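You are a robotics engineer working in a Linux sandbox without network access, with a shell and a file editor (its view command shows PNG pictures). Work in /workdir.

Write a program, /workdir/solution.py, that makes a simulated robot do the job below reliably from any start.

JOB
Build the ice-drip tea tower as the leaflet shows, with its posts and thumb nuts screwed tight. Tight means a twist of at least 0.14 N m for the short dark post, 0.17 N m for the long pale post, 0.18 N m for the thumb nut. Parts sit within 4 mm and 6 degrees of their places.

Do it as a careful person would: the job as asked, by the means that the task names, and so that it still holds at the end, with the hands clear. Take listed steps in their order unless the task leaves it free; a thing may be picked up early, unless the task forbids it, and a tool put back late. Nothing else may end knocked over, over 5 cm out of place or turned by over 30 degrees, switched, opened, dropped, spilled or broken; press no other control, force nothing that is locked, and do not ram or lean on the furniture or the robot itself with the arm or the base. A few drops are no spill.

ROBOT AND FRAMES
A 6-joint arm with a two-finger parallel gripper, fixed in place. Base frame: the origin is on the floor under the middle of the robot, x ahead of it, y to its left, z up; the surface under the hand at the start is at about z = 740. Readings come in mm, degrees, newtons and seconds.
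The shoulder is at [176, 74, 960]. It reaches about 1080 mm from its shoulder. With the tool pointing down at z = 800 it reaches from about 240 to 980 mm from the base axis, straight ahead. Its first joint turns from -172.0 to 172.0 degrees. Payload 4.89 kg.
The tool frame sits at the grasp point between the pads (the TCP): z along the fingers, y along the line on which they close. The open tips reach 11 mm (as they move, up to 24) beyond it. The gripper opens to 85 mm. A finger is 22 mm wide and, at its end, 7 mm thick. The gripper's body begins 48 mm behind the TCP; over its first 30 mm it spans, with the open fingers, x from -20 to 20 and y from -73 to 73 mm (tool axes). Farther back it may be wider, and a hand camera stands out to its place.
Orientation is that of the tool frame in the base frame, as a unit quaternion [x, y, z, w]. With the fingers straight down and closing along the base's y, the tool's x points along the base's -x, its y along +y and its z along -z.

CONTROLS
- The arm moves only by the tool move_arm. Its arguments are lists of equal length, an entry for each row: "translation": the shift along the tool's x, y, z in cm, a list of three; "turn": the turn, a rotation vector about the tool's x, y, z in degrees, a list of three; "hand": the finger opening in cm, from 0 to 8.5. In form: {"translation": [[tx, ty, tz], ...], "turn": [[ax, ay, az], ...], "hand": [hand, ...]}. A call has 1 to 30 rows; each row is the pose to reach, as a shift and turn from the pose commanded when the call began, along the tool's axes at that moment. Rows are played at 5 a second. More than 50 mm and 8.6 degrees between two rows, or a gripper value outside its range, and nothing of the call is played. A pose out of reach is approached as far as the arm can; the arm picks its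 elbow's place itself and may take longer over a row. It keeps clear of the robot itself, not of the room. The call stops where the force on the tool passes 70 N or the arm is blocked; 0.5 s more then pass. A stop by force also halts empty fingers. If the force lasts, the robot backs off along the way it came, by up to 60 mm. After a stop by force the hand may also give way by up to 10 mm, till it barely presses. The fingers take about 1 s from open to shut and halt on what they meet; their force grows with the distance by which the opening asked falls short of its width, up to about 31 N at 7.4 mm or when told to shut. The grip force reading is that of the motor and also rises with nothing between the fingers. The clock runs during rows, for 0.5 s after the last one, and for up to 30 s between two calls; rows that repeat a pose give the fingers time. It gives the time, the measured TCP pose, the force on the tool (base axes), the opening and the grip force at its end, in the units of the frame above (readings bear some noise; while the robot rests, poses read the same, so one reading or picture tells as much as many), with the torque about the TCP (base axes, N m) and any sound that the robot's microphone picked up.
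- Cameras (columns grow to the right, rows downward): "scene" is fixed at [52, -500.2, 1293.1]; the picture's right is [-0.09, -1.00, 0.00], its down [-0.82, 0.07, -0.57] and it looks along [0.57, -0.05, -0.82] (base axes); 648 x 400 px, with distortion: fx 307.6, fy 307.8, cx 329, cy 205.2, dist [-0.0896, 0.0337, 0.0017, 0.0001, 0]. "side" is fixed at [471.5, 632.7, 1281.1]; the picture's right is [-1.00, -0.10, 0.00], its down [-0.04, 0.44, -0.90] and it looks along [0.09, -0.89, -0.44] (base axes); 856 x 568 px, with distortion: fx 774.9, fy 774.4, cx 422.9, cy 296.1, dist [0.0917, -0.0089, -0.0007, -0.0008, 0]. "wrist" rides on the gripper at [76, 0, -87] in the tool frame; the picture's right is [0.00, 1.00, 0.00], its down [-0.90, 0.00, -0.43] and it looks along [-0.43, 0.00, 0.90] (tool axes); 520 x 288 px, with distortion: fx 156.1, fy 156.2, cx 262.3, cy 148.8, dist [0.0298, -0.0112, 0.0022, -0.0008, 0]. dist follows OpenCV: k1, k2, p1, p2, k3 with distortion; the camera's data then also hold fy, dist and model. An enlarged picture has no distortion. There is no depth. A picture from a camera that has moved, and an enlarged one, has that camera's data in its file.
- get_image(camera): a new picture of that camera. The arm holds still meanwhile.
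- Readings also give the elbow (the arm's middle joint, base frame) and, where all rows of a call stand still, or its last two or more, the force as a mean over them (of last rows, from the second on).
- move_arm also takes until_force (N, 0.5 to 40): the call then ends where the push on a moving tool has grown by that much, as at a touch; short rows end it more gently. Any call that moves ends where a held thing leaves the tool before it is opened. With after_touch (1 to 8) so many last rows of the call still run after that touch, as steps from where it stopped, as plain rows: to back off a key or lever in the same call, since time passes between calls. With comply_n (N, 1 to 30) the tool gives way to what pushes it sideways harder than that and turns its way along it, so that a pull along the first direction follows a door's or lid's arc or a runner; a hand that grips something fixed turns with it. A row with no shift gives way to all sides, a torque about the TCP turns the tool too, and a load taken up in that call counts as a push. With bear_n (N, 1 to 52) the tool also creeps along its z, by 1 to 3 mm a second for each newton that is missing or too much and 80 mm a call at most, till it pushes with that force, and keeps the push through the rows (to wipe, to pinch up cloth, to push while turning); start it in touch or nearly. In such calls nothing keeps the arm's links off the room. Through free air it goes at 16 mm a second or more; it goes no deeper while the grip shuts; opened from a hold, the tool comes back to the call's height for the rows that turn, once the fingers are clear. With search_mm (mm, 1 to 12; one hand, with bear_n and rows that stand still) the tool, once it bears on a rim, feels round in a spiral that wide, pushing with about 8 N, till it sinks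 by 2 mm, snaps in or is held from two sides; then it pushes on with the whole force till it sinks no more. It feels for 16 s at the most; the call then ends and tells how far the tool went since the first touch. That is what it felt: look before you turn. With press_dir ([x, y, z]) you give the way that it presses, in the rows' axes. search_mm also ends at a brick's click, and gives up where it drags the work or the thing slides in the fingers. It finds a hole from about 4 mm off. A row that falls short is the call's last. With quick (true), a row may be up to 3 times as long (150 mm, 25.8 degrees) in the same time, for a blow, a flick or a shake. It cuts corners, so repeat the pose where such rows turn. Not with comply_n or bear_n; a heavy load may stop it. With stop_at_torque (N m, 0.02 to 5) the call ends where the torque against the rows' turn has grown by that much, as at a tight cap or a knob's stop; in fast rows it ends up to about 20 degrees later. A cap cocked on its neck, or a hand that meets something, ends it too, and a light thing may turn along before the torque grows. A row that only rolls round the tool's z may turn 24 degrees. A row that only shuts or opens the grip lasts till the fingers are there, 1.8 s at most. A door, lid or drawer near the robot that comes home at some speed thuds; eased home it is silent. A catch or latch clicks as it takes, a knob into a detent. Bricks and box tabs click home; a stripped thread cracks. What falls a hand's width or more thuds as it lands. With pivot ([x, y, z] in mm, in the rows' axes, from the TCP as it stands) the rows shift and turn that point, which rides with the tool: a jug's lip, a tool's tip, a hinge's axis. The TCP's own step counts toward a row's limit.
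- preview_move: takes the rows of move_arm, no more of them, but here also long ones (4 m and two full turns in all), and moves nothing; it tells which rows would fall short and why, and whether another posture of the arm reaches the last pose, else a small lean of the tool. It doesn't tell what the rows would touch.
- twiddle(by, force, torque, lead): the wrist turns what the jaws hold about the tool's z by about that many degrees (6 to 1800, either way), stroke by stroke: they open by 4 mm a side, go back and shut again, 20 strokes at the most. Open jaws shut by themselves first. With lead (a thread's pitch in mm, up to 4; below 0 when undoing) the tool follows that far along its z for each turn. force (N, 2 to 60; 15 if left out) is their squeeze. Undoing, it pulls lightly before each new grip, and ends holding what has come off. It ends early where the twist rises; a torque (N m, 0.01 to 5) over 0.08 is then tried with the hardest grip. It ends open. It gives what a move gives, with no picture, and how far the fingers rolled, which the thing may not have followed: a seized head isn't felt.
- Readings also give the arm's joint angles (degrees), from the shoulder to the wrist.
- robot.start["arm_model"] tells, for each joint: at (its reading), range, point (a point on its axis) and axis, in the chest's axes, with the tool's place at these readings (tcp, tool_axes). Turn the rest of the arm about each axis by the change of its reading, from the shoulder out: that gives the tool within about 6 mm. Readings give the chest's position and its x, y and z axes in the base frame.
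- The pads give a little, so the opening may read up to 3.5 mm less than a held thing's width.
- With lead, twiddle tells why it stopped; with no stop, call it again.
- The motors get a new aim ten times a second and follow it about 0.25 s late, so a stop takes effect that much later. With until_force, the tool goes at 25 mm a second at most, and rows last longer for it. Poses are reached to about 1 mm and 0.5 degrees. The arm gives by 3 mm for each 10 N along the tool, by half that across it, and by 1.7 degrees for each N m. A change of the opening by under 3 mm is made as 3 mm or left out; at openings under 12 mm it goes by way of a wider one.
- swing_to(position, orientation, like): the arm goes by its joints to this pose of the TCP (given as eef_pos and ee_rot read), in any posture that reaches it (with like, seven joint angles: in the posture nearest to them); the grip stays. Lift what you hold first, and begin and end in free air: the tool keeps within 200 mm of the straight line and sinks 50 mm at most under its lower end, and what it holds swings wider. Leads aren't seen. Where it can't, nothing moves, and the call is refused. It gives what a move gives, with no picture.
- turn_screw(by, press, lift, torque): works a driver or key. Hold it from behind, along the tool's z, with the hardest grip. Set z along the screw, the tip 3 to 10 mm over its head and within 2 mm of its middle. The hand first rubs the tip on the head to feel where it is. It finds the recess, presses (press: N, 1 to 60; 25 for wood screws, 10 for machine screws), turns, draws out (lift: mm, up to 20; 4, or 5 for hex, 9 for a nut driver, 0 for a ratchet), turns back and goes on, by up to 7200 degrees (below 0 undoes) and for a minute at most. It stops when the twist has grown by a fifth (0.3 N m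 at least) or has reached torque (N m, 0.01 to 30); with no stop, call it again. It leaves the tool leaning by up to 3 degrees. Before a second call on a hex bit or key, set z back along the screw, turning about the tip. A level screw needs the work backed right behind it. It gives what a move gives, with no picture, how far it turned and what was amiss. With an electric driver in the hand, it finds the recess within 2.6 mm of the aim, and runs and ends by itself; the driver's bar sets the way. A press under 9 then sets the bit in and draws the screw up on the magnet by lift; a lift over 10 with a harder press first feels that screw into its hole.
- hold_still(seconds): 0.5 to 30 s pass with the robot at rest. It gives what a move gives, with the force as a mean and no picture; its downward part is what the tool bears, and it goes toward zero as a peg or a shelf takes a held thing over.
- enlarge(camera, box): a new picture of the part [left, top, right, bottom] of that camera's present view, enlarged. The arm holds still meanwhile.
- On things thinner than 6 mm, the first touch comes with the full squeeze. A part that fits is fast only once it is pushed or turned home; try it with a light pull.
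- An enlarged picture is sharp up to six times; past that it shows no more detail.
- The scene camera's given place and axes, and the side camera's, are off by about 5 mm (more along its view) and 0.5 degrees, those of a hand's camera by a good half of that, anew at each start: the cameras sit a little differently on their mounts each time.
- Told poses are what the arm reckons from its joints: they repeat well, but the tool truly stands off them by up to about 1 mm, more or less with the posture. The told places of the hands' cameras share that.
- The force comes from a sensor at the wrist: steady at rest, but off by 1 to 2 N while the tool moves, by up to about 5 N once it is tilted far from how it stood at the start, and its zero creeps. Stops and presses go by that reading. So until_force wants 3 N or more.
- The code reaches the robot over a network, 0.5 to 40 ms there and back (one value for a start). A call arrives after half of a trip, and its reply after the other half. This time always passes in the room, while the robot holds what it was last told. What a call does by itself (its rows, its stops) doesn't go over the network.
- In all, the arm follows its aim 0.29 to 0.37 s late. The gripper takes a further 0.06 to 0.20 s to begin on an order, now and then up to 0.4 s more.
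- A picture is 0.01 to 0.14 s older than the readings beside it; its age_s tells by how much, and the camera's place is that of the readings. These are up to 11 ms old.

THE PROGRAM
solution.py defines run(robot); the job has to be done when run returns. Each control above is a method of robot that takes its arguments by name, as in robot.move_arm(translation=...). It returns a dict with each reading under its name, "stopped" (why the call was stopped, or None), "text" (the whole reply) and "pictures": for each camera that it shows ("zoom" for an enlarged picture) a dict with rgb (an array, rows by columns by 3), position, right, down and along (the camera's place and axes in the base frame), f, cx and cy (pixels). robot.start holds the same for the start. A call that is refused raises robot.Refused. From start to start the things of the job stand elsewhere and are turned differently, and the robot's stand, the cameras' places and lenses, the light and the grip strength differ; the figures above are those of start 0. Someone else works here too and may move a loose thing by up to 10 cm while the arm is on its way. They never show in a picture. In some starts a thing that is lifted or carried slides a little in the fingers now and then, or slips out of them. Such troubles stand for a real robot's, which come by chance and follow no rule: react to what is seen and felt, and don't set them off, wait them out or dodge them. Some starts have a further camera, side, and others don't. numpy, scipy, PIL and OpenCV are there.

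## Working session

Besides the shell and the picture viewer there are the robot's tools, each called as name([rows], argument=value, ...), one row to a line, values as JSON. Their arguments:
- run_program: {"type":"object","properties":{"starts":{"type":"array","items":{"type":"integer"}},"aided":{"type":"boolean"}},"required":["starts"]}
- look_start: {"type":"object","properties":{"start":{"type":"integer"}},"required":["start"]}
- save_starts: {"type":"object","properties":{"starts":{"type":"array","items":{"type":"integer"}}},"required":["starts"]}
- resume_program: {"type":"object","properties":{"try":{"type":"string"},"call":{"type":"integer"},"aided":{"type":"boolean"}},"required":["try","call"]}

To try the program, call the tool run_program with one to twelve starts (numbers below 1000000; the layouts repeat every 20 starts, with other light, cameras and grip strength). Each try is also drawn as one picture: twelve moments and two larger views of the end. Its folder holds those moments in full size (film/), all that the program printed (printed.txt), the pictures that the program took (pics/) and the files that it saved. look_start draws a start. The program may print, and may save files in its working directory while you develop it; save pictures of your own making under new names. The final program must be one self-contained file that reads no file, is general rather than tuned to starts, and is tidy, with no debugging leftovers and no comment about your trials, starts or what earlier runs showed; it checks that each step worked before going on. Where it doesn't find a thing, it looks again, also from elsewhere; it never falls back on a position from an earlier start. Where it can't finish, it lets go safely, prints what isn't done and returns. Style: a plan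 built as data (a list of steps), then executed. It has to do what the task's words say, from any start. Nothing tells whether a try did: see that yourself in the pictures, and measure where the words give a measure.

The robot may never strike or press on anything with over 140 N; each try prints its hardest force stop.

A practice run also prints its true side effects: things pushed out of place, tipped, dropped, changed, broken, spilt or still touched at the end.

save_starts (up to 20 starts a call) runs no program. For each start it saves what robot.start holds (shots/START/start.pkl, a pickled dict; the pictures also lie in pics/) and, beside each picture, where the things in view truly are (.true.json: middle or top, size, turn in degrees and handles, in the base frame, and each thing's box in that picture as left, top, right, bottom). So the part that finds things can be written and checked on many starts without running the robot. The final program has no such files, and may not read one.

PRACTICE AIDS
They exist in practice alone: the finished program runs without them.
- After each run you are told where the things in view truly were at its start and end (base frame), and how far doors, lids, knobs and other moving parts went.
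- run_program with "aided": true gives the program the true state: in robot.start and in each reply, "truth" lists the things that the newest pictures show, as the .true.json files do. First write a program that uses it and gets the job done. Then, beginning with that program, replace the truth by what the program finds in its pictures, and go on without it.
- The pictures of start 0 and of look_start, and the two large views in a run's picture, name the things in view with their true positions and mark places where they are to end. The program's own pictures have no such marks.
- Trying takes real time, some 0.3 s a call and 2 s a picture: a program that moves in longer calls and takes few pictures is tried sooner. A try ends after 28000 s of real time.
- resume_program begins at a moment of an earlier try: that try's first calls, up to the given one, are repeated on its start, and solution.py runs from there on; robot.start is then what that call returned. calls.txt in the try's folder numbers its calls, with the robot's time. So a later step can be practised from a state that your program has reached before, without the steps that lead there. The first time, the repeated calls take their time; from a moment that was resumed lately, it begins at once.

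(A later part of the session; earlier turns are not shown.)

```bash
cd /workdir && cat src/i_hand.py
```

```text
# ----------------------------------------------------------------------------
# Choosing grasps
# ----------------------------------------------------------------------------

# How a part is taken: its width; the height on its axis at which the pads meet it when it stands, and how far the
# tips reach past that; whether that is on a flange, past which they must not reach; the like height when it lies on
# its side or upside down; how far the hand may lean while it puts the part in its place.
Grip = collections.namedtuple('Grip', 'width station depth on_flange fallen_station most_skew')
GRIPS = {
    'dark post': Grip(25, 60, 14, False, 50, 3),
    'pale post': Grip(25, 76, 14, False, 58, 3),
    'nut': Grip(28, 9, 6, False, 10, 3),
    'shelf': Grip(54, 5, 8.5, True, 5, 37),
    'beaker': Grip(56, 52, 10, False, 40, 25),
    'ice funnel': Grip(56, 78, 10, False, 62, 56),
    'leaf funnel': Grip(48, 60, 9, False, 50, 56),
    'basket': Grip(49, 32, 2.7, True, 31, 14),
    'ring': Grip(42, 13.5, 3, True, 13.5, 14),
    'plate': Grip(44, 11.5, 2.5, True, 11.5, 14),
    'lid': Grip(56, 12, 3.5, True, 12, 14),
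    'needle': Grip(20, 93, 7, True, 98, 56),
}
MARGINS = {15.0: 0, 9.0: 12, 5.0: 35, 2.5: 90}     # room around the hand, and what having so little of it costs
LEANS = (0, 12, -12, 24, -24, 36, -36, 45, -45, 54, -54)


def squared(hold, part):
    """The pose that a part takes between the shut pads: in their middle and square to them."""
    axis = unit(hold[:3, 2] * [1, 0, 1])
    spin = 30 if 'post' in part.name and not part.lying else 0
    return pose(hold[:3, 3] * [1, 0, 1], np.column_stack([np.cross(Y, axis), Y, axis]) @ turn(Z * spin))


class Grasp:
    """One way to take a part: the hand's yaw and lean, a shift along the part, and how much shallower it grips."""

    def __init__(self, part, yaw, lean, along=0.0, shallower=0.0):
        self.part, self.yaw, self.lean, self.along, self.shallower = part, yaw, lean, along, shallower
        grip = GRIPS[part.name]
        self.width, point, depth = grip.width, [along, 0, grip.station], grip.depth - shallower
        if part.fallen:
            point, depth = [0, 0, grip.fallen_station + along], min(12, grip.fallen_station - 6) - shallower
            self.width *= 1.155 if 'post' in part.name else 1
        point, axes, tip = apply(part.place, point), hand_axes(yaw, lean), tip_reach(self.width)
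        tool = pose(point - axes @ [-5 * np.sign(lean), 0, tip - depth], axes)
        floor = TABLE + 2.3
        if grip.on_flange and not part.fallen and abs(lean) <= grip.most_skew:
            floor = max(floor, point[2] - depth)
        self.tool = shifted(tool, Z * max(0.0, floor - apply(tool, [[-11, 0, tip], [11, 0, tip]])[:, 2].min()))
        self.hold = squared(inverse(self.tool) @ part.place, part)
        self.skew = angle_between(-axes[:, 2], part.place[:3, 2])
        self.opening = min(85.0, self.width + 20)
        self.cost = None

    def renewed(self):
        """The like grasp on the part as it is placed now."""
        yaw = min(grasp_yaws(self.part, self.yaw), key=lambda other: abs(wrap(other - self.yaw)))
        grasp = Grasp(self.part, yaw, self.lean, self.along, self.shallower)
        grasp.opening = self.opening
        return grasp


def grasp_yaws(part, start):
    """The hand's yaws with which the pads meet the part squarely."""
    if part.name == 'shelf':
        return bearing(part.place[:3, 0]) + np.array([0, 180])
    if part.lying:
        return bearing(part.place[:3, 2]) + np.array([0, 180])
    if 'post' in part.name:
        return bearing(part.place[:3, 1]) + np.arange(0, 360, 60)
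    return start + np.arange(0, 360, 15)


def spins(part, place):
    """The places that differ from this one only by a turn that makes no difference for the part."""
    stride = 180 if part.name == 'shelf' or abs(place[2, 2]) < 0.94 else 15
    return [place @ pose(rotation=turn(Z * angle)) for angle in range(0, 360, stride)]


def best_of(options, extra_cost):
    """The cheapest of these (cost, option) pairs once the dearer-to-find extra cost is added, and its cost."""
    best, least = None, np.inf
    for cost, option in sorted(options, key=lambda pair: pair[0]):
        if cost >= least:
            break
        cost += extra_cost(option)
        if cost < least:
            best, least = option, cost
    return best, least


class Planner(Scout):
    """Chooses grasps, and spots to stand a part on where it cannot go straight to its seat."""

    def room_cost(self, tool, opening, part, hold=None):
        """What the tightness of this pose costs; infinite where the hand cannot go there from above."""
        if self.kin.solve(tool) is None:
            return np.inf
        for margin, cost in MARGINS.items():
            if self.room.fits(tool, opening, margin, part, hold is not None):
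                lifted = self.lifted(tool, opening, part, inverse(tool) @ part.place if hold is None else hold)
                return np.inf if self.kin.solve(lifted, 1.0) is None else cost + 200 * self.snagged(tool)
        return np.inf

    def wrist_cost(self, tool):
        joints = self.kin.solve(tool)
        if joints is None:
            return np.inf
        return 0.04 * abs(joints[5]) + 0.3 * abs(joints[4] - 90) * (abs(joints[4] - 90) > 30)

    def placing(self, part, hold, place, width):
        """The best hand pose that puts the held part at the place, and its cost."""
        tools = [spun @ inverse(hold) for spun in spins(part, place)]
        return best_of([(self.wrist_cost(tool), tool) for tool in tools],
                       lambda tool: self.room_cost(tool, min(85, width + 12), part, hold))

    def grasps(self, part):
        """All ways to take the part, each with a first estimate of its cost."""
        variants = [(0, 0)]
        if part.name == 'shelf':
            variants += [(20, 0), (-20, 0), (44, 4.8), (-44, 4.8)]
        elif part.lying and part.shape.height > 60:
            variants += [(4, 0), (-4, 0)] if part.name == 'needle' else [(12, 0), (-12, 0), (12, 7)]
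        options = []
        for yaw, lean, variant in itertools.product(grasp_yaws(part, self.azimuth(part.middle)), LEANS, variants):
            grasp = Grasp(part, yaw, lean, *variant)
            options.append((self.wrist_cost(grasp.tool) + abs(lean) + 0.6 * abs(variant[0]) + 3 * variant[1], grasp))
        return options

    def grasp_cost(self, grasp):
        """What the tightness around the grasp costs. Narrows the opening where that helps."""
        if grasp.cost is None:
            grasp.cost = self.room_cost(grasp.tool, grasp.opening, grasp.part)
            narrow = min(85, grasp.width + 12)
            if grasp.cost > 8 and (cost := 8 + self.room_cost(grasp.tool, narrow, grasp.part)) < grasp.cost:
                grasp.cost, grasp.opening = cost, narrow
        return grasp.cost

    def carrying(self, options, place):
        """The best of these grasps for carrying the part to the place, and the cost of that."""
        def cost(grasp):
            here = self.grasp_cost(grasp)
            return here if here == np.inf else here + self.placing(grasp.part, grasp.hold, place, grasp.width)[1]
        return best_of(options, cost)

    def direct_grasp(self, part, seat):
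        """The best grasp with which the part can go straight to its seat, and its cost."""
        options = [(cost + grasp.skew, grasp) for cost, grasp in self.grasps(part)]
        return self.carrying([pair for pair in options if pair[1].skew <= GRIPS[part.name].most_skew], seat)

    @staticmethod
    def righting(options):
        """Those of the grasps with which the part can be stood upright, a steep hand costing extra."""
        return [(cost + grasp.skew + 2 * max(0, grasp.skew - 55), grasp) for cost, grasp in options if grasp.skew < 80]

    def free_spots(self, part, count=6):
        """Spots on the table with room around them and within easy reach, the best first."""
        inset = CELL * ndimage.distance_transform_edt(self.finder.cells)[::5, ::5]
        spots, inset = GRID[::5, ::5][inset > 56], inset[inset > 56]
        free = np.full(len(spots), np.inf)
        for thing in self.room.apart_from(part):
            height = 15 if thing.name == 'leaflet' else thing.middle[2] - TABLE
            free = np.minimum(free, clearance(spots + Z * height, thing.solids) - 0.2 * height)
        x, y, _ = (spots - self.kin.origin).T
        cost = (0.1 * np.linalg.norm(spots - part.middle, axis=1) + 1.5 * np.maximum(0, 110 - free)
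                + 0.5 * np.maximum(0, np.abs(np.hypot(x, y) - 600) - 130) + 0.4 * np.maximum(0, 150 - inset)
                + 3 * np.maximum(0, self.kin.limits[0, 0] + 30 - np.degrees(np.arctan2(y, x))))
        chosen = []
        for i in np.argsort(cost):
            if free[i] > part.shape.radius + 20 and all(flat_distance(spots[i], spot) > 90 for spot in chosen):
                chosen.append(spots[i])
            if len(chosen) == count:
                break
        return chosen

    def standing_places(self, part):
        if part.name == 'needle':
            return [rack.place @ pose([-93, 0, RAISED['needle']]) for rack in self.room.named('rack')]
        return [pose(spot, turn(Z * self.azimuth(spot))) for spot in self.free_spots(part)]

    def fallen_places(self, part):
        """Places at free spots for a fallen part. One that is upside down goes on its side, or topples on from there."""
        tilts = [part.tilt] if part.lying else [76 if GRIPS[part.name].on_flange else 90, 180]
        for tilt, spot, turned in itertools.product(tilts, self.free_spots(part), (180, 130, 230, 90, 270, 0)):
            place = resting(part.kind, spot, self.azimuth(spot) + turned, tilt)
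            if needed_rise(apply(place, part.shape.corners) + Z, self.room.apart_from(part), 15, 0) <= 0:
                yield place

    @staticmethod
    def supposing(part, place, question):
        """The question's answer if the part were at the place."""
        actual, part.place = part.place, place
        try:
            return question()
        finally:
            part.place = actual

    def next_move(self, part, seat):
        """The cost of getting the part to its seat, the grasp to use now, and the place to put it at on the way."""
        grasp, cost = self.direct_grasp(part, seat)
        best = cost, grasp, None
        options = self.grasps(part) if cost > 90 else []
        for rank, place in enumerate(self.standing_places(part) if options else ()):
            grasp, cost = self.carrying(self.righting(options), place)
            cost += 60 + 5 * rank
            if cost < best[0]:
                cost += self.supposing(part, place, lambda: self.direct_grasp(part, seat)[1])
                best = min(best, (cost, grasp, place), key=lambda move: move[0])
        for place in self.fallen_places(part) if part.fallen else ():
            if best[0] < 260:
                break
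            grasp, cost = self.carrying(options, place)
            if cost < np.inf:
                righting = self.supposing(part, place, lambda: best_of(self.righting(self.grasps(part)), self.grasp_cost))
                best = min(best, (cost + 120 + min(righting[1], 500), grasp, place), key=lambda move: move[0])
        return best


# ----------------------------------------------------------------------------
# Taking parts and putting them down
# ----------------------------------------------------------------------------

PINCH = pose(Z * 15)    # about where the pads bear on a part, in the tool frame


class Handler(Planner):
    """Takes parts, follows them in the fingers and sets them down."""

    def __init__(self, robot):
        super().__init__(robot)
        self.width = 0.0    # of the part in the fingers

    def confirm(self, part, margin):
        """Fits the loose part to a new picture; tells whether it is there."""
        view = self.camera.frame(part.corners, margin)
        others = self.room.apart_from(part)
        found = self.finder.seek(part.kind, part.place, [view], others, 12)
        share, count = support(part.shape, found.place, [view], solids_near(others, part.middle))
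        if found.score < 0.3 and (share < 0.55 or count < 30):
            return False
        part.place, part.score = found.place, found.score
        return True

    def take(self, grasp):
        """Takes the part. Returns False, with the hand still empty, where it is gone or something is in the way."""
        part = grasp.part
        self.travel(self.lifted(grasp.tool, grasp.opening), grasp.opening)
        lowest = apply(grasp.tool, hand_points(round(grasp.opening))[0])[:, 2].min()
        for above in (max(1.0, part.corners[:, 2].max() + 14 - lowest), 0.0):
            if not self.confirm(part, 20):
                return False
            grasp = grasp.renewed()
            if above:
                self.move(shifted(grasp.tool, Z * above), 25)
            elif self.arm.move(grasp.tool, step=5, until_force=5) or self.arm.tool[2, 3] > grasp.tool[2, 3] + 4:
                self.snags.append(grasp.tool)
                return False
        if not self.confirm(part, 10):
            return False
        grasp = grasp.renewed()
        if np.linalg.norm(grasp.tool[:3, 3] - self.arm.tool[:3, 3]) > 1.0:
            self.move(grasp.tool)
        self.arm.play([self.arm.aim], grasp.width - 9)
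        if not grasp.width - 5 < self.arm.opening < grasp.width + 2:
            raise Trouble(f'the fingers did not close on the {part.name} as they should')
        self.held, self.hold, self.width = part, squared(inverse(self.arm.tool) @ part.place, part), grasp.width
        return True

    def follow_load(self, view):
        """Fits the held part to the picture, where it may have slid or swung in the fingers."""
        tool, part = self.arm.tool, self.held
        part.place, pinch = tool @ self.hold, tool @ PINCH
        covers = solids_near(self.room.apart_from(part), part.middle)

        def fitted(place, slack):
            place = refine(part.shape, place, [view], [0.3, 0.3, slack, 0.7, slack / 2, 0], pinch, covers)
            change = inverse(pinch) @ place @ inverse(part.place) @ pinch
            doubt = np.abs(np.r_[change[:3, 3], turn_vector(change)]) @ [0.03, 0.03, 0.008, 0.008, 0.016, 0]
            return support(part.shape, place, [view], covers)[0] - doubt, place

        changes = [[0, 0, slide, 0, swing, 0] for slide in (0, 3, 6, 9) for swing in (0, -4, 4, -8, 8)]
        changes += [[0, 0, 0, lean, 0, 0] for lean in (-3, 3)]
        fits = [fitted(part.place, 0.4)] + [fitted(nudged(part.place, pinch, change), 2) for change in changes]
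        score, place = max(fits, key=lambda fit: fit[0] + 0.03 * (fit is fits[0]))
        if score > 0.3:
            part.place, self.hold = place, inverse(tool) @ place

    def watch_load(self, points=(), margin=15):
        """Takes a picture of the held part and the points, and updates how the part is held."""
        if not self.arm.gripping:
            raise Trouble(f'the {self.held.name} slipped out of the fingers')
        view = self.camera.frame(np.vstack([apply(self.arm.tool @ self.hold, self.held.shape.corners), *points]), margin)
        self.follow_load(view)
        return view

    def lower(self, tool, entry):
        """Lowers the hand toward this pose till it bears, slowly where the part may meet something."""
        aim, heights, height = self.arm.corrected(tool), [], self.arm.tool[2, 3] - tool[2, 3]
        while height > -8:
            height -= 1.2 if height < 10 or entry - 4 < height < entry + 6 else 4
            heights.append(height)
        self.arm.follow([shifted(aim, Z * h) for h in heights], until_force=4)

    def let_go(self):
        self.held.place = self.arm.tool @ self.hold
        for gap in (2, 12):
            self.arm.play([self.arm.aim], self.width + gap)
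        self.held = self.hold = None

    def park(self, places):
        """Sets the held part down at the first of these places that the hand can get to."""
        part = self.held
        tools = (self.placing(part, self.hold, place, self.width)[0] for place in places)
        tool = next((tool for tool in tools if tool is not None), None)
        if tool is None:
            raise Trouble(f'there is no room to set the {part.name} down')
        place = tool @ self.hold
        entry = 27 if part.name == 'needle' and place[2, 2] > 0.9 else 0
        self.travel(shifted(tool, Z * (entry + 25)))
        self.watch_load()
        tool = place @ inverse(self.hold)
        self.move(shifted(tool, Z * (entry + 12)))
        self.lower(tool, entry)
        self.let_go()
        self.rise()
        part.place = place
```

```bash
cd /workdir && cat src/j_build.py; cat src/z_dev.py; cat dev_extra.py
```

```text
# ----------------------------------------------------------------------------
# The tower
# ----------------------------------------------------------------------------

class Step:
    """One part of the leaflet.

    It ends `height` above the table, on the part of the step `on`, and `offset` along the base from the middle.
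    It first meets the tower `entry` above its seat. A part that is screwed meets its thread `thread` above its
    seat, and is tight with the twist `torque`.
    """

    def __init__(self, label, name, on, height, entry, offset=0.0, thread=0.0, torque=0.0):
        self.label, self.name, self.on = label, name, on
        self.height, self.entry, self.offset, self.thread, self.torque = height, entry, offset, thread, torque


PLAN = [
    Step('first dark post', 'dark post', 'base', 24, 10, STUD, 3.7, 0.14),
    Step('second dark post', 'dark post', 'base', 24, 10, -STUD, 3.7, 0.14),
    Step('beaker', 'beaker', 'base', 18, 6),
    Step('lower shelf', 'shelf', 'base', 102, 20),
    Step('first pale post', 'pale post', 'base', 112, 10, STUD, 3.7, 0.17),
    Step('second pale post', 'pale post', 'base', 112, 10, -STUD, 3.7, 0.17),
    Step('lower ring', 'ring', 'lower shelf', 103, 9),
    Step('leaf funnel', 'leaf funnel', 'lower ring', 95, 26),
    Step('basket', 'basket', 'leaf funnel', 139, 28),
    Step('drip plate', 'plate', 'basket', 168, 7),
    Step('upper shelf', 'shelf', 'base', 206, 20),
    Step('first nut', 'nut', 'base', 216, 10, STUD, 7.4, 0.18),
    Step('second nut', 'nut', 'base', 216, 10, -STUD, 7.4, 0.18),
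    Step('upper ring', 'ring', 'upper shelf', 207, 9),
    Step('ice funnel', 'ice funnel', 'upper ring', 199, 26),
    Step('lid', 'lid', 'ice funnel', 284, 7),
    Step('needle', 'needle', 'lid', 217, 84),
]
PITCH = 1.25
TORQUE_MARGIN = 1.45
SWINGS = (0, 0, 2.5, -2.5, 5, -5)   # how far a part that does not go in is next taken to have swung, unseen
ATTEMPTS = 5


class Builder(Handler):
    """Carries out the steps, checks each, and recovers from mishaps."""

    def __init__(self, robot):
        super().__init__(robot)
        self.built = {}
        self.part = None    # the one that the present step works on

    def seat_of(self, step):
        base, under = self.built['base'], self.built[step.on]
        axis = apply(under.place, [step.offset, 0, under.shape.height])
        return pose([axis[0], axis[1], TABLE + step.height], base.place[:3, :3])

    def tower_views(self, step):
        middle = self.seat_of(step)[:3, 3] * [0, 0, 1] + self.built['base'].place[:3, 3] * [1, 1, 0]
        return self.close_views(middle + Z * SHAPES[step.name].height / 2, (-70, 110), 160, 115)

    def locate_tower(self, step, views, slack):
        """Fits the tower as a whole to the pictures; tells whether they leave no doubt that it is there."""
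        base, shape = self.built['base'], Shape()
        for member in self.built.values():
            shape.join(member.shape, inverse(base.place) @ member.place)
        shape.skin = base.shape.skin
        kind, pivot = Kind('base', base.kind.colour, 1, 360, (0,), shape=shape), pose(self.seat_of(step)[:3, 3])
        covers = solids_near(self.room.apart_from(*self.built.values()), base.middle)

        def fitted(place, slack):
            place = refine(shape, place, views, [slack, slack, 0, 0, 0, slack / 2], pivot, covers)
            return *support(shape, place, views, covers), place

        score, count, place = fitted(base.place, slack)
        if count < 40:
            return len(views) == 1
        starts = [self.finder.sweep(kind, nudged(base.place, base.place, [0, 0, 0, 0, 0, spin]), views, 18, 3, covers)
                  for spin in range(-9, 10, 3)]
        other = fitted(max(starts, key=lambda start: start[1])[0], 3)
        if other[0] > score + 0.08:
            score, _, place = other
        if score < 0.36 and len(views) > 1:
            found = self.finder.candidates(kind, (0,), views, self.room.apart_from(*self.built.values()), (base.middle, 170))
            score, place = max([(score, place)] + [(t.score, t.place) for t in found], key=lambda pair: pair[0])
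        if score >= 0.36:
            move = place @ inverse(base.place)
            for member in self.built.values():
                member.place = move @ member.place
        return score >= 0.36

    def check_tower(self, step):
        """Finds the tower from two sides, and from higher up if need be. Returns the pictures."""
        views = self.tower_views(step)
        if not self.locate_tower(step, views, 3):
            views = self.close_views(self.built['base'].middle + Z * step.height / 2, (-100, 0, 100), 300, 230)
            if not self.locate_tower(step, views, 3):
                raise Trouble('the tower is not to be seen')
        return views

    def choose(self, step):
        """Picks the step's part, the farthest while the tower is still low. Returns a grasp and a place on the way."""
        loose = [part for part in self.room.named(step.name) if part not in self.built.values()]
        if not loose:
            self.take_stock(self.scan_table(), [KINDS[step.name]])
            loose = [part for part in self.room.named(step.name) if part not in self.built.values()]
        loose.sort(key=lambda part: (part is not self.part, -flat_distance(part.middle, self.kin.origin)))
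        for self.part in loose:
            _, grasp, place = self.next_move(self.part, self.seat_of(step))
            if grasp is not None:
                return grasp, place
        raise Trouble(f'the hand finds no way to take a {step.name}' if loose else f'no {step.name} is to be seen')

    def fetch(self, step):
        """Takes a part for the step in such a way that it can be put in its place."""
        for _ in range(7):
            grasp, place = self.choose(step)
            if not self.take(grasp):
                self.find_again(self.part)
                continue
            self.move(shifted(self.arm.aim, Z * 34), 12)
            if place is None:
                return
            self.park([place] + self.standing_places(self.part))
            if self.part.fallen:
                self.find_again(self.part)
        raise Trouble(f'the {step.name} cannot be taken upright')

    def aim(self, step):
        """Holds the part over its seat, and finds where it has to go from a picture of both."""
        for _ in range(3):
            seat = self.seat_of(step)
            tool = self.placing(self.held, self.hold, seat, self.width)[0]
            if tool is None:
                raise Trouble(f'the {step.name} cannot be put in as it is held')
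            spin = inverse(seat) @ tool @ self.hold
            self.travel(shifted(tool, Z * (step.entry + 22)))
            if not self.locate_tower(step, [self.watch_load([seat[:3, 3]], 30)], 0.3):
                raise Trouble('the tower is not where it was')
            place = self.seat_of(step) @ spin
            if np.linalg.norm((place @ inverse(self.hold) - tool)[:3, 3]) < 9:
                return place
        raise Trouble(f'the {step.name} does not stay still in the fingers')

    def insert(self, step):
        """Lowers the held part into its seat or onto its thread, feeling for the hole where it meets a rim."""
        part, limit = self.held, np.clip(step.entry - 3, step.thread + 1.3, 12)

        def proud():
            self.watch_load()
            return part.place[2, 3] - TABLE - step.height

        for swing in SWINGS:
            tool = self.aim(step) @ inverse(nudged(self.hold, PINCH, [0, 0, 0, 0, swing, 0]))
            self.move(shifted(tool, Z * (step.entry + 10)))
            self.lower(tool, step.entry)
            height = proud()
            for search in ({}, {'search_mm': 3}):
                if height > limit and abs(height - step.entry) < 3.5 and part.tilt < 2.5 and step.name != 'needle':
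                    self.arm.play([self.arm.aim] * 6, bear_n=5, press_dir=(-self.arm.aim[2, :3]).tolist(), **search)
                    height = proud()
            if step.thread - 3.5 < height <= limit and (part.tilt < 4.5 or step.name == 'needle'):
                return
        raise Trouble(f'the {step.name} does not go into its place')

    def fit_member(self, part, views, starts, slack):
        """How well the pictures bear out the part near one of these places, and its place there."""
        covers = solids_near(self.room.apart_from(part), part.middle)
        places = [refine(part.shape, start, views, slack, covers=covers) for start in starts]
        return max(((support(part.shape, place, views, covers)[0], place) for place in places), key=lambda fit: fit[0])

    def screw(self, step, part):
        """Turns the post or nut down its thread till it is tight."""
        grip, place = GRIPS[step.name], pose(part.place[:3, 3], turn(Z * bearing(part.place[:3, 0])))
        view = self.camera.frame(part.corners, 10)
        score, place = self.fit_member(part, [view], [place], [1, 1, 0.5, 0, 0, 3 * (part.kind.symmetry > 0)])
        if score < 0.3:
            raise Trouble(f'the {step.name} has not stayed on its stud')
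        over, axes = grip.station + tip_reach(grip.width) - grip.depth, hand_axes(bearing(-self.arm.aim[:3, 0]))
        sunk, stalls = 0.0, 0
        while stalls < 2 and sunk < step.thread + 4:
            tool = pose([*place[:2, 3], TABLE + step.height + max(0.0, step.thread - sunk) + over], axes)
            self.move(self.arm.corrected(tool))
            rolled, tight = self.arm.twiddle(by=1800, force=20, torque=TORQUE_MARGIN * step.torque, lead=PITCH)
            sunk, stalls = sunk + PITCH * rolled / 360, stalls + (rolled < 90)
            if tight and sunk > 0.8 * step.thread:
                return
        for _ in range(int(min(sunk, step.thread) / 3) + 1):
            self.arm.twiddle(by=-1800, force=20, lead=-PITCH)
        raise Trouble(f'the {step.name} does not screw tight')

    def inspect(self, step, part):
        """Checks in new pictures that the part sits in its seat. Returns the shift that would centre it there."""
        views = self.check_tower(step)
        seat, covers = self.seat_of(step), solids_near(self.room.apart_from(part), part.middle)
        turns = range(0, 60, 10) if step.torque and part.kind.symmetry else (0,)
        starts = [pose(seat[:3, 3], turn(Z * (bearing(part.place[:3, 0]) + extra))) for extra in turns]
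        starts.append(self.finder.sweep(part.kind, starts[0], views, 6, 1.5, covers)[0])
        score, level = self.fit_member(part, views, starts, [2, 2, 0, 0, 0, 4 * (part.kind.symmetry > 0)])
        free = self.fit_member(part, views, [shifted(level, Z * up) for up in (0, 4, 8)], [2, 2, 4, 3, 3, 0])
        part.place = free[1] if free[0] > score + 0.12 and not step.torque else level
        off = apply(self.built['base'].place, [step.offset, 0, step.height + part.shape.height / 2]) - part.middle
        if not step.torque and (max(score, free[0]) < 0.3 or abs(off[2]) > 3 or np.hypot(*off[:2]) > 6 or part.tilt > 5):
            raise Trouble(f'the {step.name} does not sit in its place')
        part.place = level
        return apply(self.built['base'].place, [step.offset, 0, step.height]) - level[:3, 3]

    def centre(self, step, part, shift):
        """Shifts a seated part within its play."""
        grasp = self.direct_grasp(part, self.seat_of(step))[0]
        if grasp is not None and self.take(grasp):
            self.arm.move(shifted(self.arm.aim, shift), step=1)
            self.let_go()
        self.rise()

    def put(self, step):
        self.fetch(step)
        part = self.held
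        self.insert(step)
        self.let_go()
        if step.torque:
            self.screw(step, part)
        self.rise()
        shift = self.inspect(step, part)
        if np.linalg.norm(shift) > 2.5 and not step.torque and step.name != 'needle':
            self.centre(step, part, shift)
            shift = self.inspect(step, part)
        part.place = shifted(part.place, shift * (1.0 if step.torque else 0.4))
        self.built[step.label] = part

    def free_hand(self):
        """Sets down what the hand still holds, and lifts it clear."""
        part = self.held
        if part is not None and self.arm.gripping:
            self.park(self.standing_places(part))
            return
        if part is not None:
            part.place, self.held, self.hold = self.arm.tool @ self.hold, None, None
            part.place = shifted(part.place, Z * min(0, needed_rise(part.corners, self.room.apart_from(part), 0, 0)))
        self.arm.play([self.arm.aim], self.arm.opening + 12)
        self.rise()

    def recover(self, step):
        """Frees the hand after a mishap, and finds the tower and the step's part again."""
        self.free_hand()
        self.check_tower(step)
        if self.part in self.room.things:
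            near = flat_distance(self.part.middle, self.seat_of(step)[:3, 3]) < 40
            self.find_again(self.part, [shifted(self.seat_of(step), Z * step.thread)] * near)

    def carry_out(self, step):
        """Does the step, trying again after mishaps. Tells whether it is done."""
        self.part, self.snags = None, []
        for attempt in range(ATTEMPTS):
            try:
                if attempt:
                    self.recover(step)
                self.put(step)
                return True
            except (Trouble, self.robot.Refused) as trouble:
                print(f'{step.label}: {trouble}')
        return False

    def begin(self):
        """Looks the table over, again if need be. Tells whether the base was found."""
        for _ in range(2):
            try:
                self.built['base'] = self.survey()
                return True
            except (Trouble, self.robot.Refused) as trouble:
                print(f'survey: {trouble}')
        return False

    def withdraw(self):
        try:
            self.free_hand()
            self.move(shifted(self.arm.aim, Z * 20))
        except (Trouble, self.robot.Refused) as trouble:
            print(f'withdrawing: {trouble}')


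def run(robot):
    builder = Builder(robot)
    if builder.begin():
        for step in PLAN:
            if not builder.carry_out(step):
                break
    builder.withdraw()
    left = [step.label for step in PLAN if step.label not in builder.built]
    print('Not done: ' + ', '.join(left) if left else 'The tower is built, its posts and nuts screwed tight.')


# ---------------- development hooks (not part of the final program) ----------------
import pickle, time, traceback, os
np.set_printoptions(precision=2, suppress=True, linewidth=200)
_log = open('log.txt', 'w')
_S = dict(calls=0, pics=0, t=0.0, b=None, depth=0, truth=None)
def LOG(*a):
    print(f"[{_S['t']:6.1f} c{_S['calls']} p{_S['pics']}]" + ' ' * _S['depth'], *a, file=_log, flush=True)
def P6(T):
    return f"{T[:3,3].round(1)} r{turn_vector(T).round(1)}"
def brief(x):
    if isinstance(x, Thing): return f"<{x.name} {x.middle.round(1)} tilt{x.tilt:.0f} s{x.score:.2f}>"
    if isinstance(x, Grasp): return f"<grasp {x.part.name} yaw{x.yaw:.0f} lean{x.lean} skew{x.skew:.0f} open{x.opening:.0f} along{x.along}>"
    if isinstance(x, Step): return x.label
    if isinstance(x, View): return f"view{getattr(x,'number','')}"
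    if isinstance(x, np.ndarray) and x.shape == (4, 4): return f"T{x[:3,3].round(1)}"
    if isinstance(x, (tuple, list)): return '(' + ','.join(brief(y) for y in x[:6]) + ')'
    if isinstance(x, float): return f"{x:.2f}"
    return str(x)
class _Robot:
    def __init__(self, robot):
        self._r = robot; self.start = robot.start; self.Refused = robot.Refused
    def __getattr__(self, name):
        f = getattr(self._r, name)
        def call(**k):
            r = f(**k); _S['calls'] += 1
            if r.get('truth'): _S['truth'] = r['truth']
            if 't' in r: _S['t'] = r['t']
            if name == 'enlarge': _S['pics'] += 1
            elif name == 'move_arm':
                o = {a: b for a, b in k.items() if a not in ('translation', 'turn', 'hand')}
                if any(x.startswith('out of reach') for x in r): LOG('  !! SHORT', r['out of reach, approached as far as the arm can'], np.array(r['eef_pos']))
                if o or r['stopped'] or r.get('sound') or abs(k['hand'][-1] - _S.get('hand', 0)) > 0.1 and len(k['hand']) == 1:
                    LOG('  . move', len(k['hand']), 'hand', round(k['hand'][-1] * 10, 1), o or '', (r['stopped'] or '').replace('the force on the tool changed by as much as was asked', 'TOUCH').split('; the commanded')[0], r.get('the tool went since the first touch', ''), np.array(r['eef_pos']), 'F', np.array(r['force']), 'op', r['opening'], r['gripper_force'], r.get('sound', '') or '')
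                _S['hand'] = k['hand'][-1]
            else: LOG('  .', name, k, ' | '.join(l for l in r['text'].split('\n') if not l.startswith(('ee_rot', 'joint', 'elbow', 'chest', 'gripper_f', 'force')))[:900])
            return r
        return call
def _trace(cls, *names):
    for name in names:
        def make(f, name):
            def g(self, *a, **k):
                LOG('>', name, *[brief(x) for x in a]); _S['depth'] += 1; t0 = time.process_time()
                try: r = f(self, *a, **k)
                finally: _S['depth'] -= 1
                dt = time.process_time() - t0
                if r is not None or dt > 3: LOG('<', name, brief(r), f'cpu{dt:.1f}' if dt > 1 else '')
                return r
            return g
        if hasattr(cls, name): setattr(cls, name, make(getattr(cls, name), name))
def _state():
    b = _S['b']
    return dict(things=[(t.name, t.place.copy(), t.score) for t in b.room.things], mount=b.camera.mount.copy(), tool=b.arm.tool.copy(), opening=b.arm.opening,
                held=None if b.held is None else b.room.things.index(b.held), hold=b.hold, built={k: b.room.things.index(v) for k, v in b.built.items()},
                grey=None if b.finder is None else b.finder.grey, bias=b.camera.bias.copy(), on_tool=b.camera.on_tool.copy(), truth=_S['truth'])
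_take = Camera.take
def take(self, box):
    v = _take(self, box); v.number = _S['pics']
    os.makedirs('views', exist_ok=True)
    pickle.dump(dict(told=v.told, f=v.f, centre=v.centre, rgb=cv2.imencode('.png', v.raw)[1], covers=v.covers, state=_state()), open(f'views/{v.number:03d}.pkl', 'wb'))
    return v
Camera.take = take
_init = View.__init__
def init(self, picture, *a):
    _init(self, picture, *a); self.raw = picture['rgb']
View.__init__ = init
_binit = Builder.__init__
def binit(self, robot):
    _binit(self, robot); _S['b'] = self
    if RESUME:
        st = pickle.load(open(RESUME, 'rb'))
        self.room.things += [Thing(KINDS[n], p, s) for n, p, s in st['things']]
        self.built = {k: self.room.things[i] for k, i in st['built'].items()}
        self.camera.mount[:] = st['mount']; self.camera.bias = st['bias']; self.camera.on_tool = st['on_tool']
        self.finder = Finder(st['grey'], np.unpackbits(st['cells'])[:GRID[..., 0].size].reshape(GRID.shape[:2]) > 0)
        self.survey = lambda: self.built['base']
        PLAN[:] = [s for s in PLAN if s.label not in self.built]
Builder.__init__ = binit
_put = Builder.carry_out
def put(self, step):
    st = _state(); st['cells'] = np.packbits(self.finder.cells)
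    pickle.dump(st, open(f"state_{_S['calls']}.pkl", 'wb'))
    if STOP == step.label: raise SystemError('dev stop')
    return _put(self, step)
Builder.carry_out = put
exec(open('/workdir/dev_extra.py').read())
_run = run
def run(robot):
    if RESUME:
        robot.start.update({k: v for k, v in pickle.load(open(os.path.dirname(RESUME) + '/start.pkl', 'rb')).items() if k not in robot.start or k in ('pictures', 'arm_model')})
    pickle.dump(dict(robot.start), open('start.pkl', 'wb'))
    _S['truth'] = robot.start.get('truth')
    try: _run(_Robot(robot))
    except Exception:
        LOG(traceback.format_exc()); print(traceback.format_exc()[-300:])
    if _S['b'] is not None: print('built', len(_S['b'].built) - 1, 't', _S['t'])
def true_of(part):
    c = [t for t in _S['truth'] or () if t['name'].endswith(part.name) and np.linalg.norm(t['centre'] - part.middle) < 25]
    return (f"TRUE d{(c[0]['centre'] - part.middle).round(1)} tilt{c[0]['tilt']}") if c else ''
_watch = Handler.watch_load
def watch(self, *a):
    h = self.hold.copy(); r = _watch(self, *a); c = apply(inverse(h), Z * 15)
    LOG('  track', brief(r), 'change', (apply(self.hold, c) - Z * 15).round(1), turn_vector(self.hold @ inverse(h))[:2].round(1), 'sup', brief(support(self.held.shape, self.held.place, [r], solids_near(self.room.apart_from(self.held), self.held.middle))[0]), f'z{self.held.place[2,3]-TABLE:.1f} tilt{self.held.tilt:.1f}', true_of(self.held)); return r
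Handler.watch_load = watch
_confirm = Handler.confirm
def confirm(self, part, *a):
    p = part.place.copy(); m = part.middle; r = _confirm(self, part, *a)
    LOG('  confirm', 'view%d' % _S['pics'], r, brief(part), 'moved', (part.middle - m).round(1), turn_vector(part.place @ inverse(p))[2].round(1), true_of(part)); return r
Handler.confirm = confirm
_ct = Builder.locate_tower
def ct(self, step, views, *a):
    p = self.built['base'].place.copy(); r = _ct(self, step, views, *a); b = self.built['base']
    LOG('  tower', brief(views), r, 'base moved', (b.place - p)[:2, 3].round(1), turn_vector(b.place @ inverse(p))[2].round(2), true_of(b)); return r
Builder.locate_tower = ct
_fm = Builder.fit_member
def fm(self, part, views, *a):
    r = _fm(self, part, views, *a); b = self.built['base']; t = Thing(part.kind, r[1])
    LOG('  member', brief(views), part.name, brief(r[0]), 'on base', apply(inverse(b.place), r[1][:3, 3]).round(1), f'tilt{t.tilt:.1f}', true_of(t)); return r
Builder.fit_member = fm
_sv = Scout.survey
def sv(self):
    r = _sv(self); LOG('mount', P6(self.camera.mount), 'bias', self.camera.bias)
    for t in self.room.things: LOG('   ', brief(t))
    return r
Scout.survey = sv
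_lo = Finder.locate
def lo(self, kind, views, *a):
    r = _lo(self, kind, views, *a); LOG('  locate', kind.name, brief(views), brief(r), true_of(r[0]) if r else ''); return r
Finder.locate = lo
_sc = Finder.scrutinize
def sc(self, doubt, views, *a):
    r = _sc(self, doubt, views, *a); LOG('  locate closer', brief(views), brief(r), true_of(r[0]) if r else ''); return r
Finder.scrutinize = sc
_tinit = Trouble.__init__
def tinit(self, *a):
    _tinit(self, *a); LOG('!! TROUBLE', *a)
Trouble.__init__ = tinit
_trace(Builder, 'put', 'take', 'park', 'screw', 'insert', 'choose', 'find_again', 'survey', 'scan_table', 'recover', 'centre', 'look_for')
if os.path.exists('/workdir/inject.on'): exec(open('/workdir/inject.py').read())
```

```bash
cd /workdir && cat dev.py sh.py t42.py t40.py t41.py lg.sh inject.py; ls runs | tail -40
```

```text
import pickle,glob,sys,time,json,os
from mont import mont
for f in sorted(glob.glob('/workdir/src/[a-y]_*.py')): exec(compile(open(f).read(),f,'exec'))
np.set_printoptions(precision=2,suppress=True,linewidth=170)
NAMES={'tower base':'base','glass beaker':'beaker','tower shelf':'shelf','seat ring':'ring','leaf funnel':'leaf funnel','leaf basket':'basket','drip plate':'plate','ice funnel':'ice funnel','funnel lid':'lid','valve needle':'needle','short dark post':'dark post','long pale post':'pale post','thumb nut':'nut'}
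def draw(view,items,zoom=1,crop=None):
    im=(255*np.clip(view.rgb/255*1.3,0,1)).astype(np.uint8)
    im=cv2.resize(im,None,fx=zoom,fy=zoom,interpolation=cv2.INTER_CUBIC)
    for sh,T in items:
        p,uv,n=view.outline(sh,T)
        for q in uv[view.inside(uv,0)]:
            q=(q+0.5)*zoom-0.5
            cv2.circle(im,(int(q[0]*16),int(q[1]*16)),10,(0,255,0),-1,cv2.LINE_AA,4)
    if crop:
        c=(view.project(crop[0])+0.5)*zoom;r=crop[1]*view.scale(crop[0])*zoom
        im=cv2.getRectSubPix(im,(int(2*r),int(2*r)),tuple(map(float,c)))
    return im
def tpose(t):
    n=NAMES[t['name']]
    return n,pose([*t['centre'][:2],t['foot_top_z'][0]],turn(Z*t['yaw']))
def loadview(run,n):
    d=pickle.load(open(f'/workdir/runs/{run}/views/{n:03d}.pkl','rb'));st=d['state'];T=d['told']
    pic=dict(rgb=cv2.imdecode(d['rgb'],1),position=T[:3,3],right=T[:3,0],down=T[:3,1],along=T[:3,2],f=d['f'],cx=d['centre'][0],cy=d['centre'][1])
    v=View(pic,st['mount'],d['covers']);v.raw=pic['rgb'];v.st=st;v.tool=st['tool']
    v.things=[Thing(KINDS[n],p,s) for n,p,s in st['things']]
    v.held=None if st['held'] is None else v.things[st['held']]
    if v.held: v.held.place=st['tool']@st['hold']
    return v
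def show(run,ns,fn='v/a.png',cols=2,w=800,overlay=True,gain=1.5):
    ims=[]
    for n in ns:
        v=loadview(run,n);z=2
        im=cv2.resize((255*np.clip(v.raw/255*gain,0,1)**0.85).astype(np.uint8),None,fx=z,fy=z,interpolation=cv2.INTER_CUBIC)
        for t in v.things if overlay else ():
            if apply(inverse(v.pose),t.middle)[2]<20: continue
            p,uv,_=v.outline(t.shape,t.place,[s for o in v.things if o is not t for s in o.solids])
            for q in uv[v.inside(uv,0)]:
                q=(q+0.5)*z-0.5;cv2.circle(im,(int(q[0]*16),int(q[1]*16)),20,(0,255,0),-1,cv2.LINE_AA,4)
        ims.append(im)
    mont(ims,fn,cols=cols,w=w,labels=list(ns))
from dev import *
a=sys.argv[2:];ov='-n' not in a;a=[x for x in a if x!='-n'];cols=2 if len(a)<=6 else 3
show(sys.argv[1],[int(x) for x in a],cols=cols,w=1600//cols,overlay=ov)
from dev import *
def finder(run,v):
    sc=[];n=1
    while np.allclose((w:=loadview(run,n)).mount,np.eye(4)) and not w.st['things']: sc.append(w);n+=1
    return Finder(v.st['grey'],table_top(sum(table_votes(w,v.st['grey']) for w in sc)))
if __name__=='__main__':
    run='019_start45';vs=[loadview(run,n) for n in (59,60)];v=vs[-1];F=finder(run,v);k=KINDS['basket']
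    print(F.on_table(np.array([124,-500,740.])),[ (t.name,t.middle.round()) for t in v.things if flat_distance(t.middle,[124,-500])<120])
    for h in (20,35): print(F.spots(k,h,vs,v.things,(np.array([124,-500,760]),170))[:6])
    for t in F.candidates(k,(0,78,180),vs,v.things,(np.array([124,-500,760]),170)): print(t.middle,t.tilt,t.score)
    t=F.search(k,np.array([124,-500,760.]),78,TABLE,vs,v.things);print(t.middle,t.tilt,t.score)
# offline: redo every recorded locate
from dev import *
import re
from multiprocessing import Pool
def jobs(run):
    out=[];spot=None
    for l in open(f'runs/{run}/log.txt'):
        if m:=re.search(r'> look_for .*?> \[(.*?)\] .* (\d+)$',l): spot=np.array(m[1].split(),float);rad=int(m[2])
        if (m:=re.search(r'locate ([a-z ]+) \((view.*?)\) (.*)',l)) and spot is not None: out.append((run,m[1],[int(x) for x in re.findall(r'\d+',m[2])],spot,rad,m[3]))
    return out
def one(a):
    run,name,ns,spot,rad,old=a;vs=[loadview(run,n) for n in ns];v=vs[-1]
    sc=[];n=1
    while np.allclose((w:=loadview(run,n)).mount,np.eye(4)) and not w.st['things']: sc.append(w);n+=1
    F=Finder(v.st['grey'],table_top(sum(table_votes(w,v.st['grey']) for w in sc)));t0=time.process_time()
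    r=F.locate(KINDS[name],vs,v.things,(spot,rad))
    r0=r=(r+[None])[0]
    if r is not None and r.score<SURE: r=(F.scrutinize(r,vs,v.things)+[None])[0]
    tr=[t for t in v.st['truth'] or () if t['name'].endswith(name) and flat_distance(t['centre'],spot)<rad+30]
    return f"{run} {name} {ns} FIRST {None if r0 is None else (round(r0.tilt),round(r0.score,2))} NEW {None if r is None else (r.middle.round(0),round(r.tilt),round(r.score,2))} TRUE {[(np.round(t['centre']),t['tilt']) for t in tr]} {time.process_time()-t0:.1f}s".replace('array','')
if __name__=='__main__':
    J=[j for r in sys.argv[1:] for j in jobs(os.path.basename(r))]
    J=[j for j in J if not (m:=re.search(r' s(0\.\d+)>',j[-1])) or float(m[1])<0.62]
    with Pool(2) as P:
        for t in P.imap(one,J): print(t,flush=True)
from dev import *
ims=[]
for a in sys.argv[1:]:
    run,name,ns,xy=a.split(':');xy=np.array([*map(float,xy.split(',')),765])
    for n in ns.split(','):
        v=loadview(run,int(n));z=3
        im=cv2.resize((255*np.clip(v.raw/255*1.4,0,1)**0.85).astype(np.uint8),None,fx=z,fy=z,interpolation=cv2.INTER_CUBIC)
        c=(v.project(xy)+0.5)*z;r=75*v.scale(xy)*z
        ims.append(cv2.resize(cv2.getRectSubPix(im,(int(2*r),int(2*r)),tuple(map(float,c))),(400,400)))
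        F=Finder(v.st['grey'],np.ones(GRID.shape[:2],bool));t=F.tint(v,KINDS[name].colour)
        t=cv2.resize((np.dstack([t]*3)*255).astype(np.uint8),None,fx=z,fy=z)
        ims.append(cv2.resize(cv2.getRectSubPix(t,(int(2*r),int(2*r)),tuple(map(float,c))),(400,400)))
mont(ims,'v/a.png',cols=4,w=400)
#!/bin/bash
# lg.sh RUN : only the noteworthy lines
python3 - "$@" <<'P'
import sys,re
for run in sys.argv[1:]:
    print('==',run);step=''
    for l in open(f'/workdir/runs/{run}/log.txt'):
        s=re.sub(r' +',' ',re.sub(r'^\[ *(\d+)\.\d (c\d+) p\d+\] +',r'\1 \2 ',l.rstrip()))
        if m:=re.search(r'> put (.*)',l): step=m[1].strip();continue
        nums=lambda t:[abs(float(x)) for x in t.split()]
        show=any(k in l for k in ('TROUBLE','SHORT','INJECT','> recover','> centre','> find_again','locate ','Error','File ','search_mm','left the tool',' False','thud','crack','blocked'))
        if (m:=re.search(r'TRUE d\[(.*?)\]',l)) and max(nums(m[1]))>2.2: show=True
        if m:=re.search(r'change \[(.*?)\] \[(.*?)\] sup (\S+)',l): show|=max(nums(m[1]))>2 or max(nums(m[2]))>2 or float(m[3])<0.5
        if m:=re.search(r'base moved \[(.*?)\] (\S+)',l): show|=max(nums(m[1]))>5
        if m:=re.search(r'member \S+ [a-z ]+ (\S+) on base',l): show|=float(m[1])<0.55
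        if m:=re.search(r'confirm.* s(0\.\d+)>',l): show|=float(m[1])<0.42
        if m:=re.search(r'< choose.*lean(-?\d+) skew(\d+)',l): show|=int(m[2])>14 and 'dark' not in step
        if 'twiddle' in l: show='stopped' in l and 'torque asked' not in l or "-1800" in l
        if show:
            s=re.sub(r"\{'bear_n.*?\} ",'SEARCH ',s).replace('it sank and bears again, or is held from two sides','sank')
            print(f'{step[:12]}:',s[:190])
P
# practice only: let go of the carried part in a few steps, to exercise the recovery
import re as _re, random as _random
_m = _re.search(r'start(\d+)', os.getcwd()); _seed = int(_m[1]) if _m else os.getpid()
_rng = _random.Random(_seed)
_todo = set(_rng.sample([s.label for s in PLAN], 4)) if _seed not in (39, 54) else set()
LOG('inject', os.getcwd(), _todo)
_co = Builder.carry_out
def co(self, step):
    _S['step'] = step.label; return _co(self, step)
Builder.carry_out = co
_ga = _Robot.__getattr__
def ga(self, name):
    f = _ga(self, name)
    if name != 'move_arm': return f
    def call(**k):
        b = _S['b']; n = len(k['hand'])
        if _S.get('step') in _todo and b.held is not None and n >= 7 and len(k) == 3:
            _todo.discard(_S['step']); i = _rng.randrange(1, max(2, n - 5)); h = k['hand'][0]
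            LOG('!! INJECT row', i, 'of', n)
            r = f(translation=k['translation'][:i + 3], turn=k['turn'][:i + 3], hand=[h] * i + [min(8.5, h + 2.4)] * 3)
            f(translation=[[0, 0, 0]], turn=[[0, 0, 0]], hand=[min(8.5, h + 2.4)])
            r = dict(f(translation=[[0, 0, 0]], turn=[[0, 0, 0]], hand=[h])); r['stopped'] = 'the held thing left the tool'
            LOG('!! INJECT at', np.array(r['eef_pos']), r.get('sound'))
            return r
        return f(**k)
    return call
_Robot.__getattr__ = ga
014_start47
014_start48
014_start49
014_start53
014_start54
014_start55
015_start39
015_start43
015_start45
015_start46
015_start50
015_start51
015_start54
015_start58
016_start43
017_start43
018_start43
018_start45
018_start60
018_start62
019_start43
019_start45
019_start60
019_start62
020_start61
020_start63
020_start65
020_start70
020_start76
020_start77
020_start78
020_start79
021_start61
021_start63
021_start65
021_start70
021_start76
021_start77
021_start78
021_start79
```

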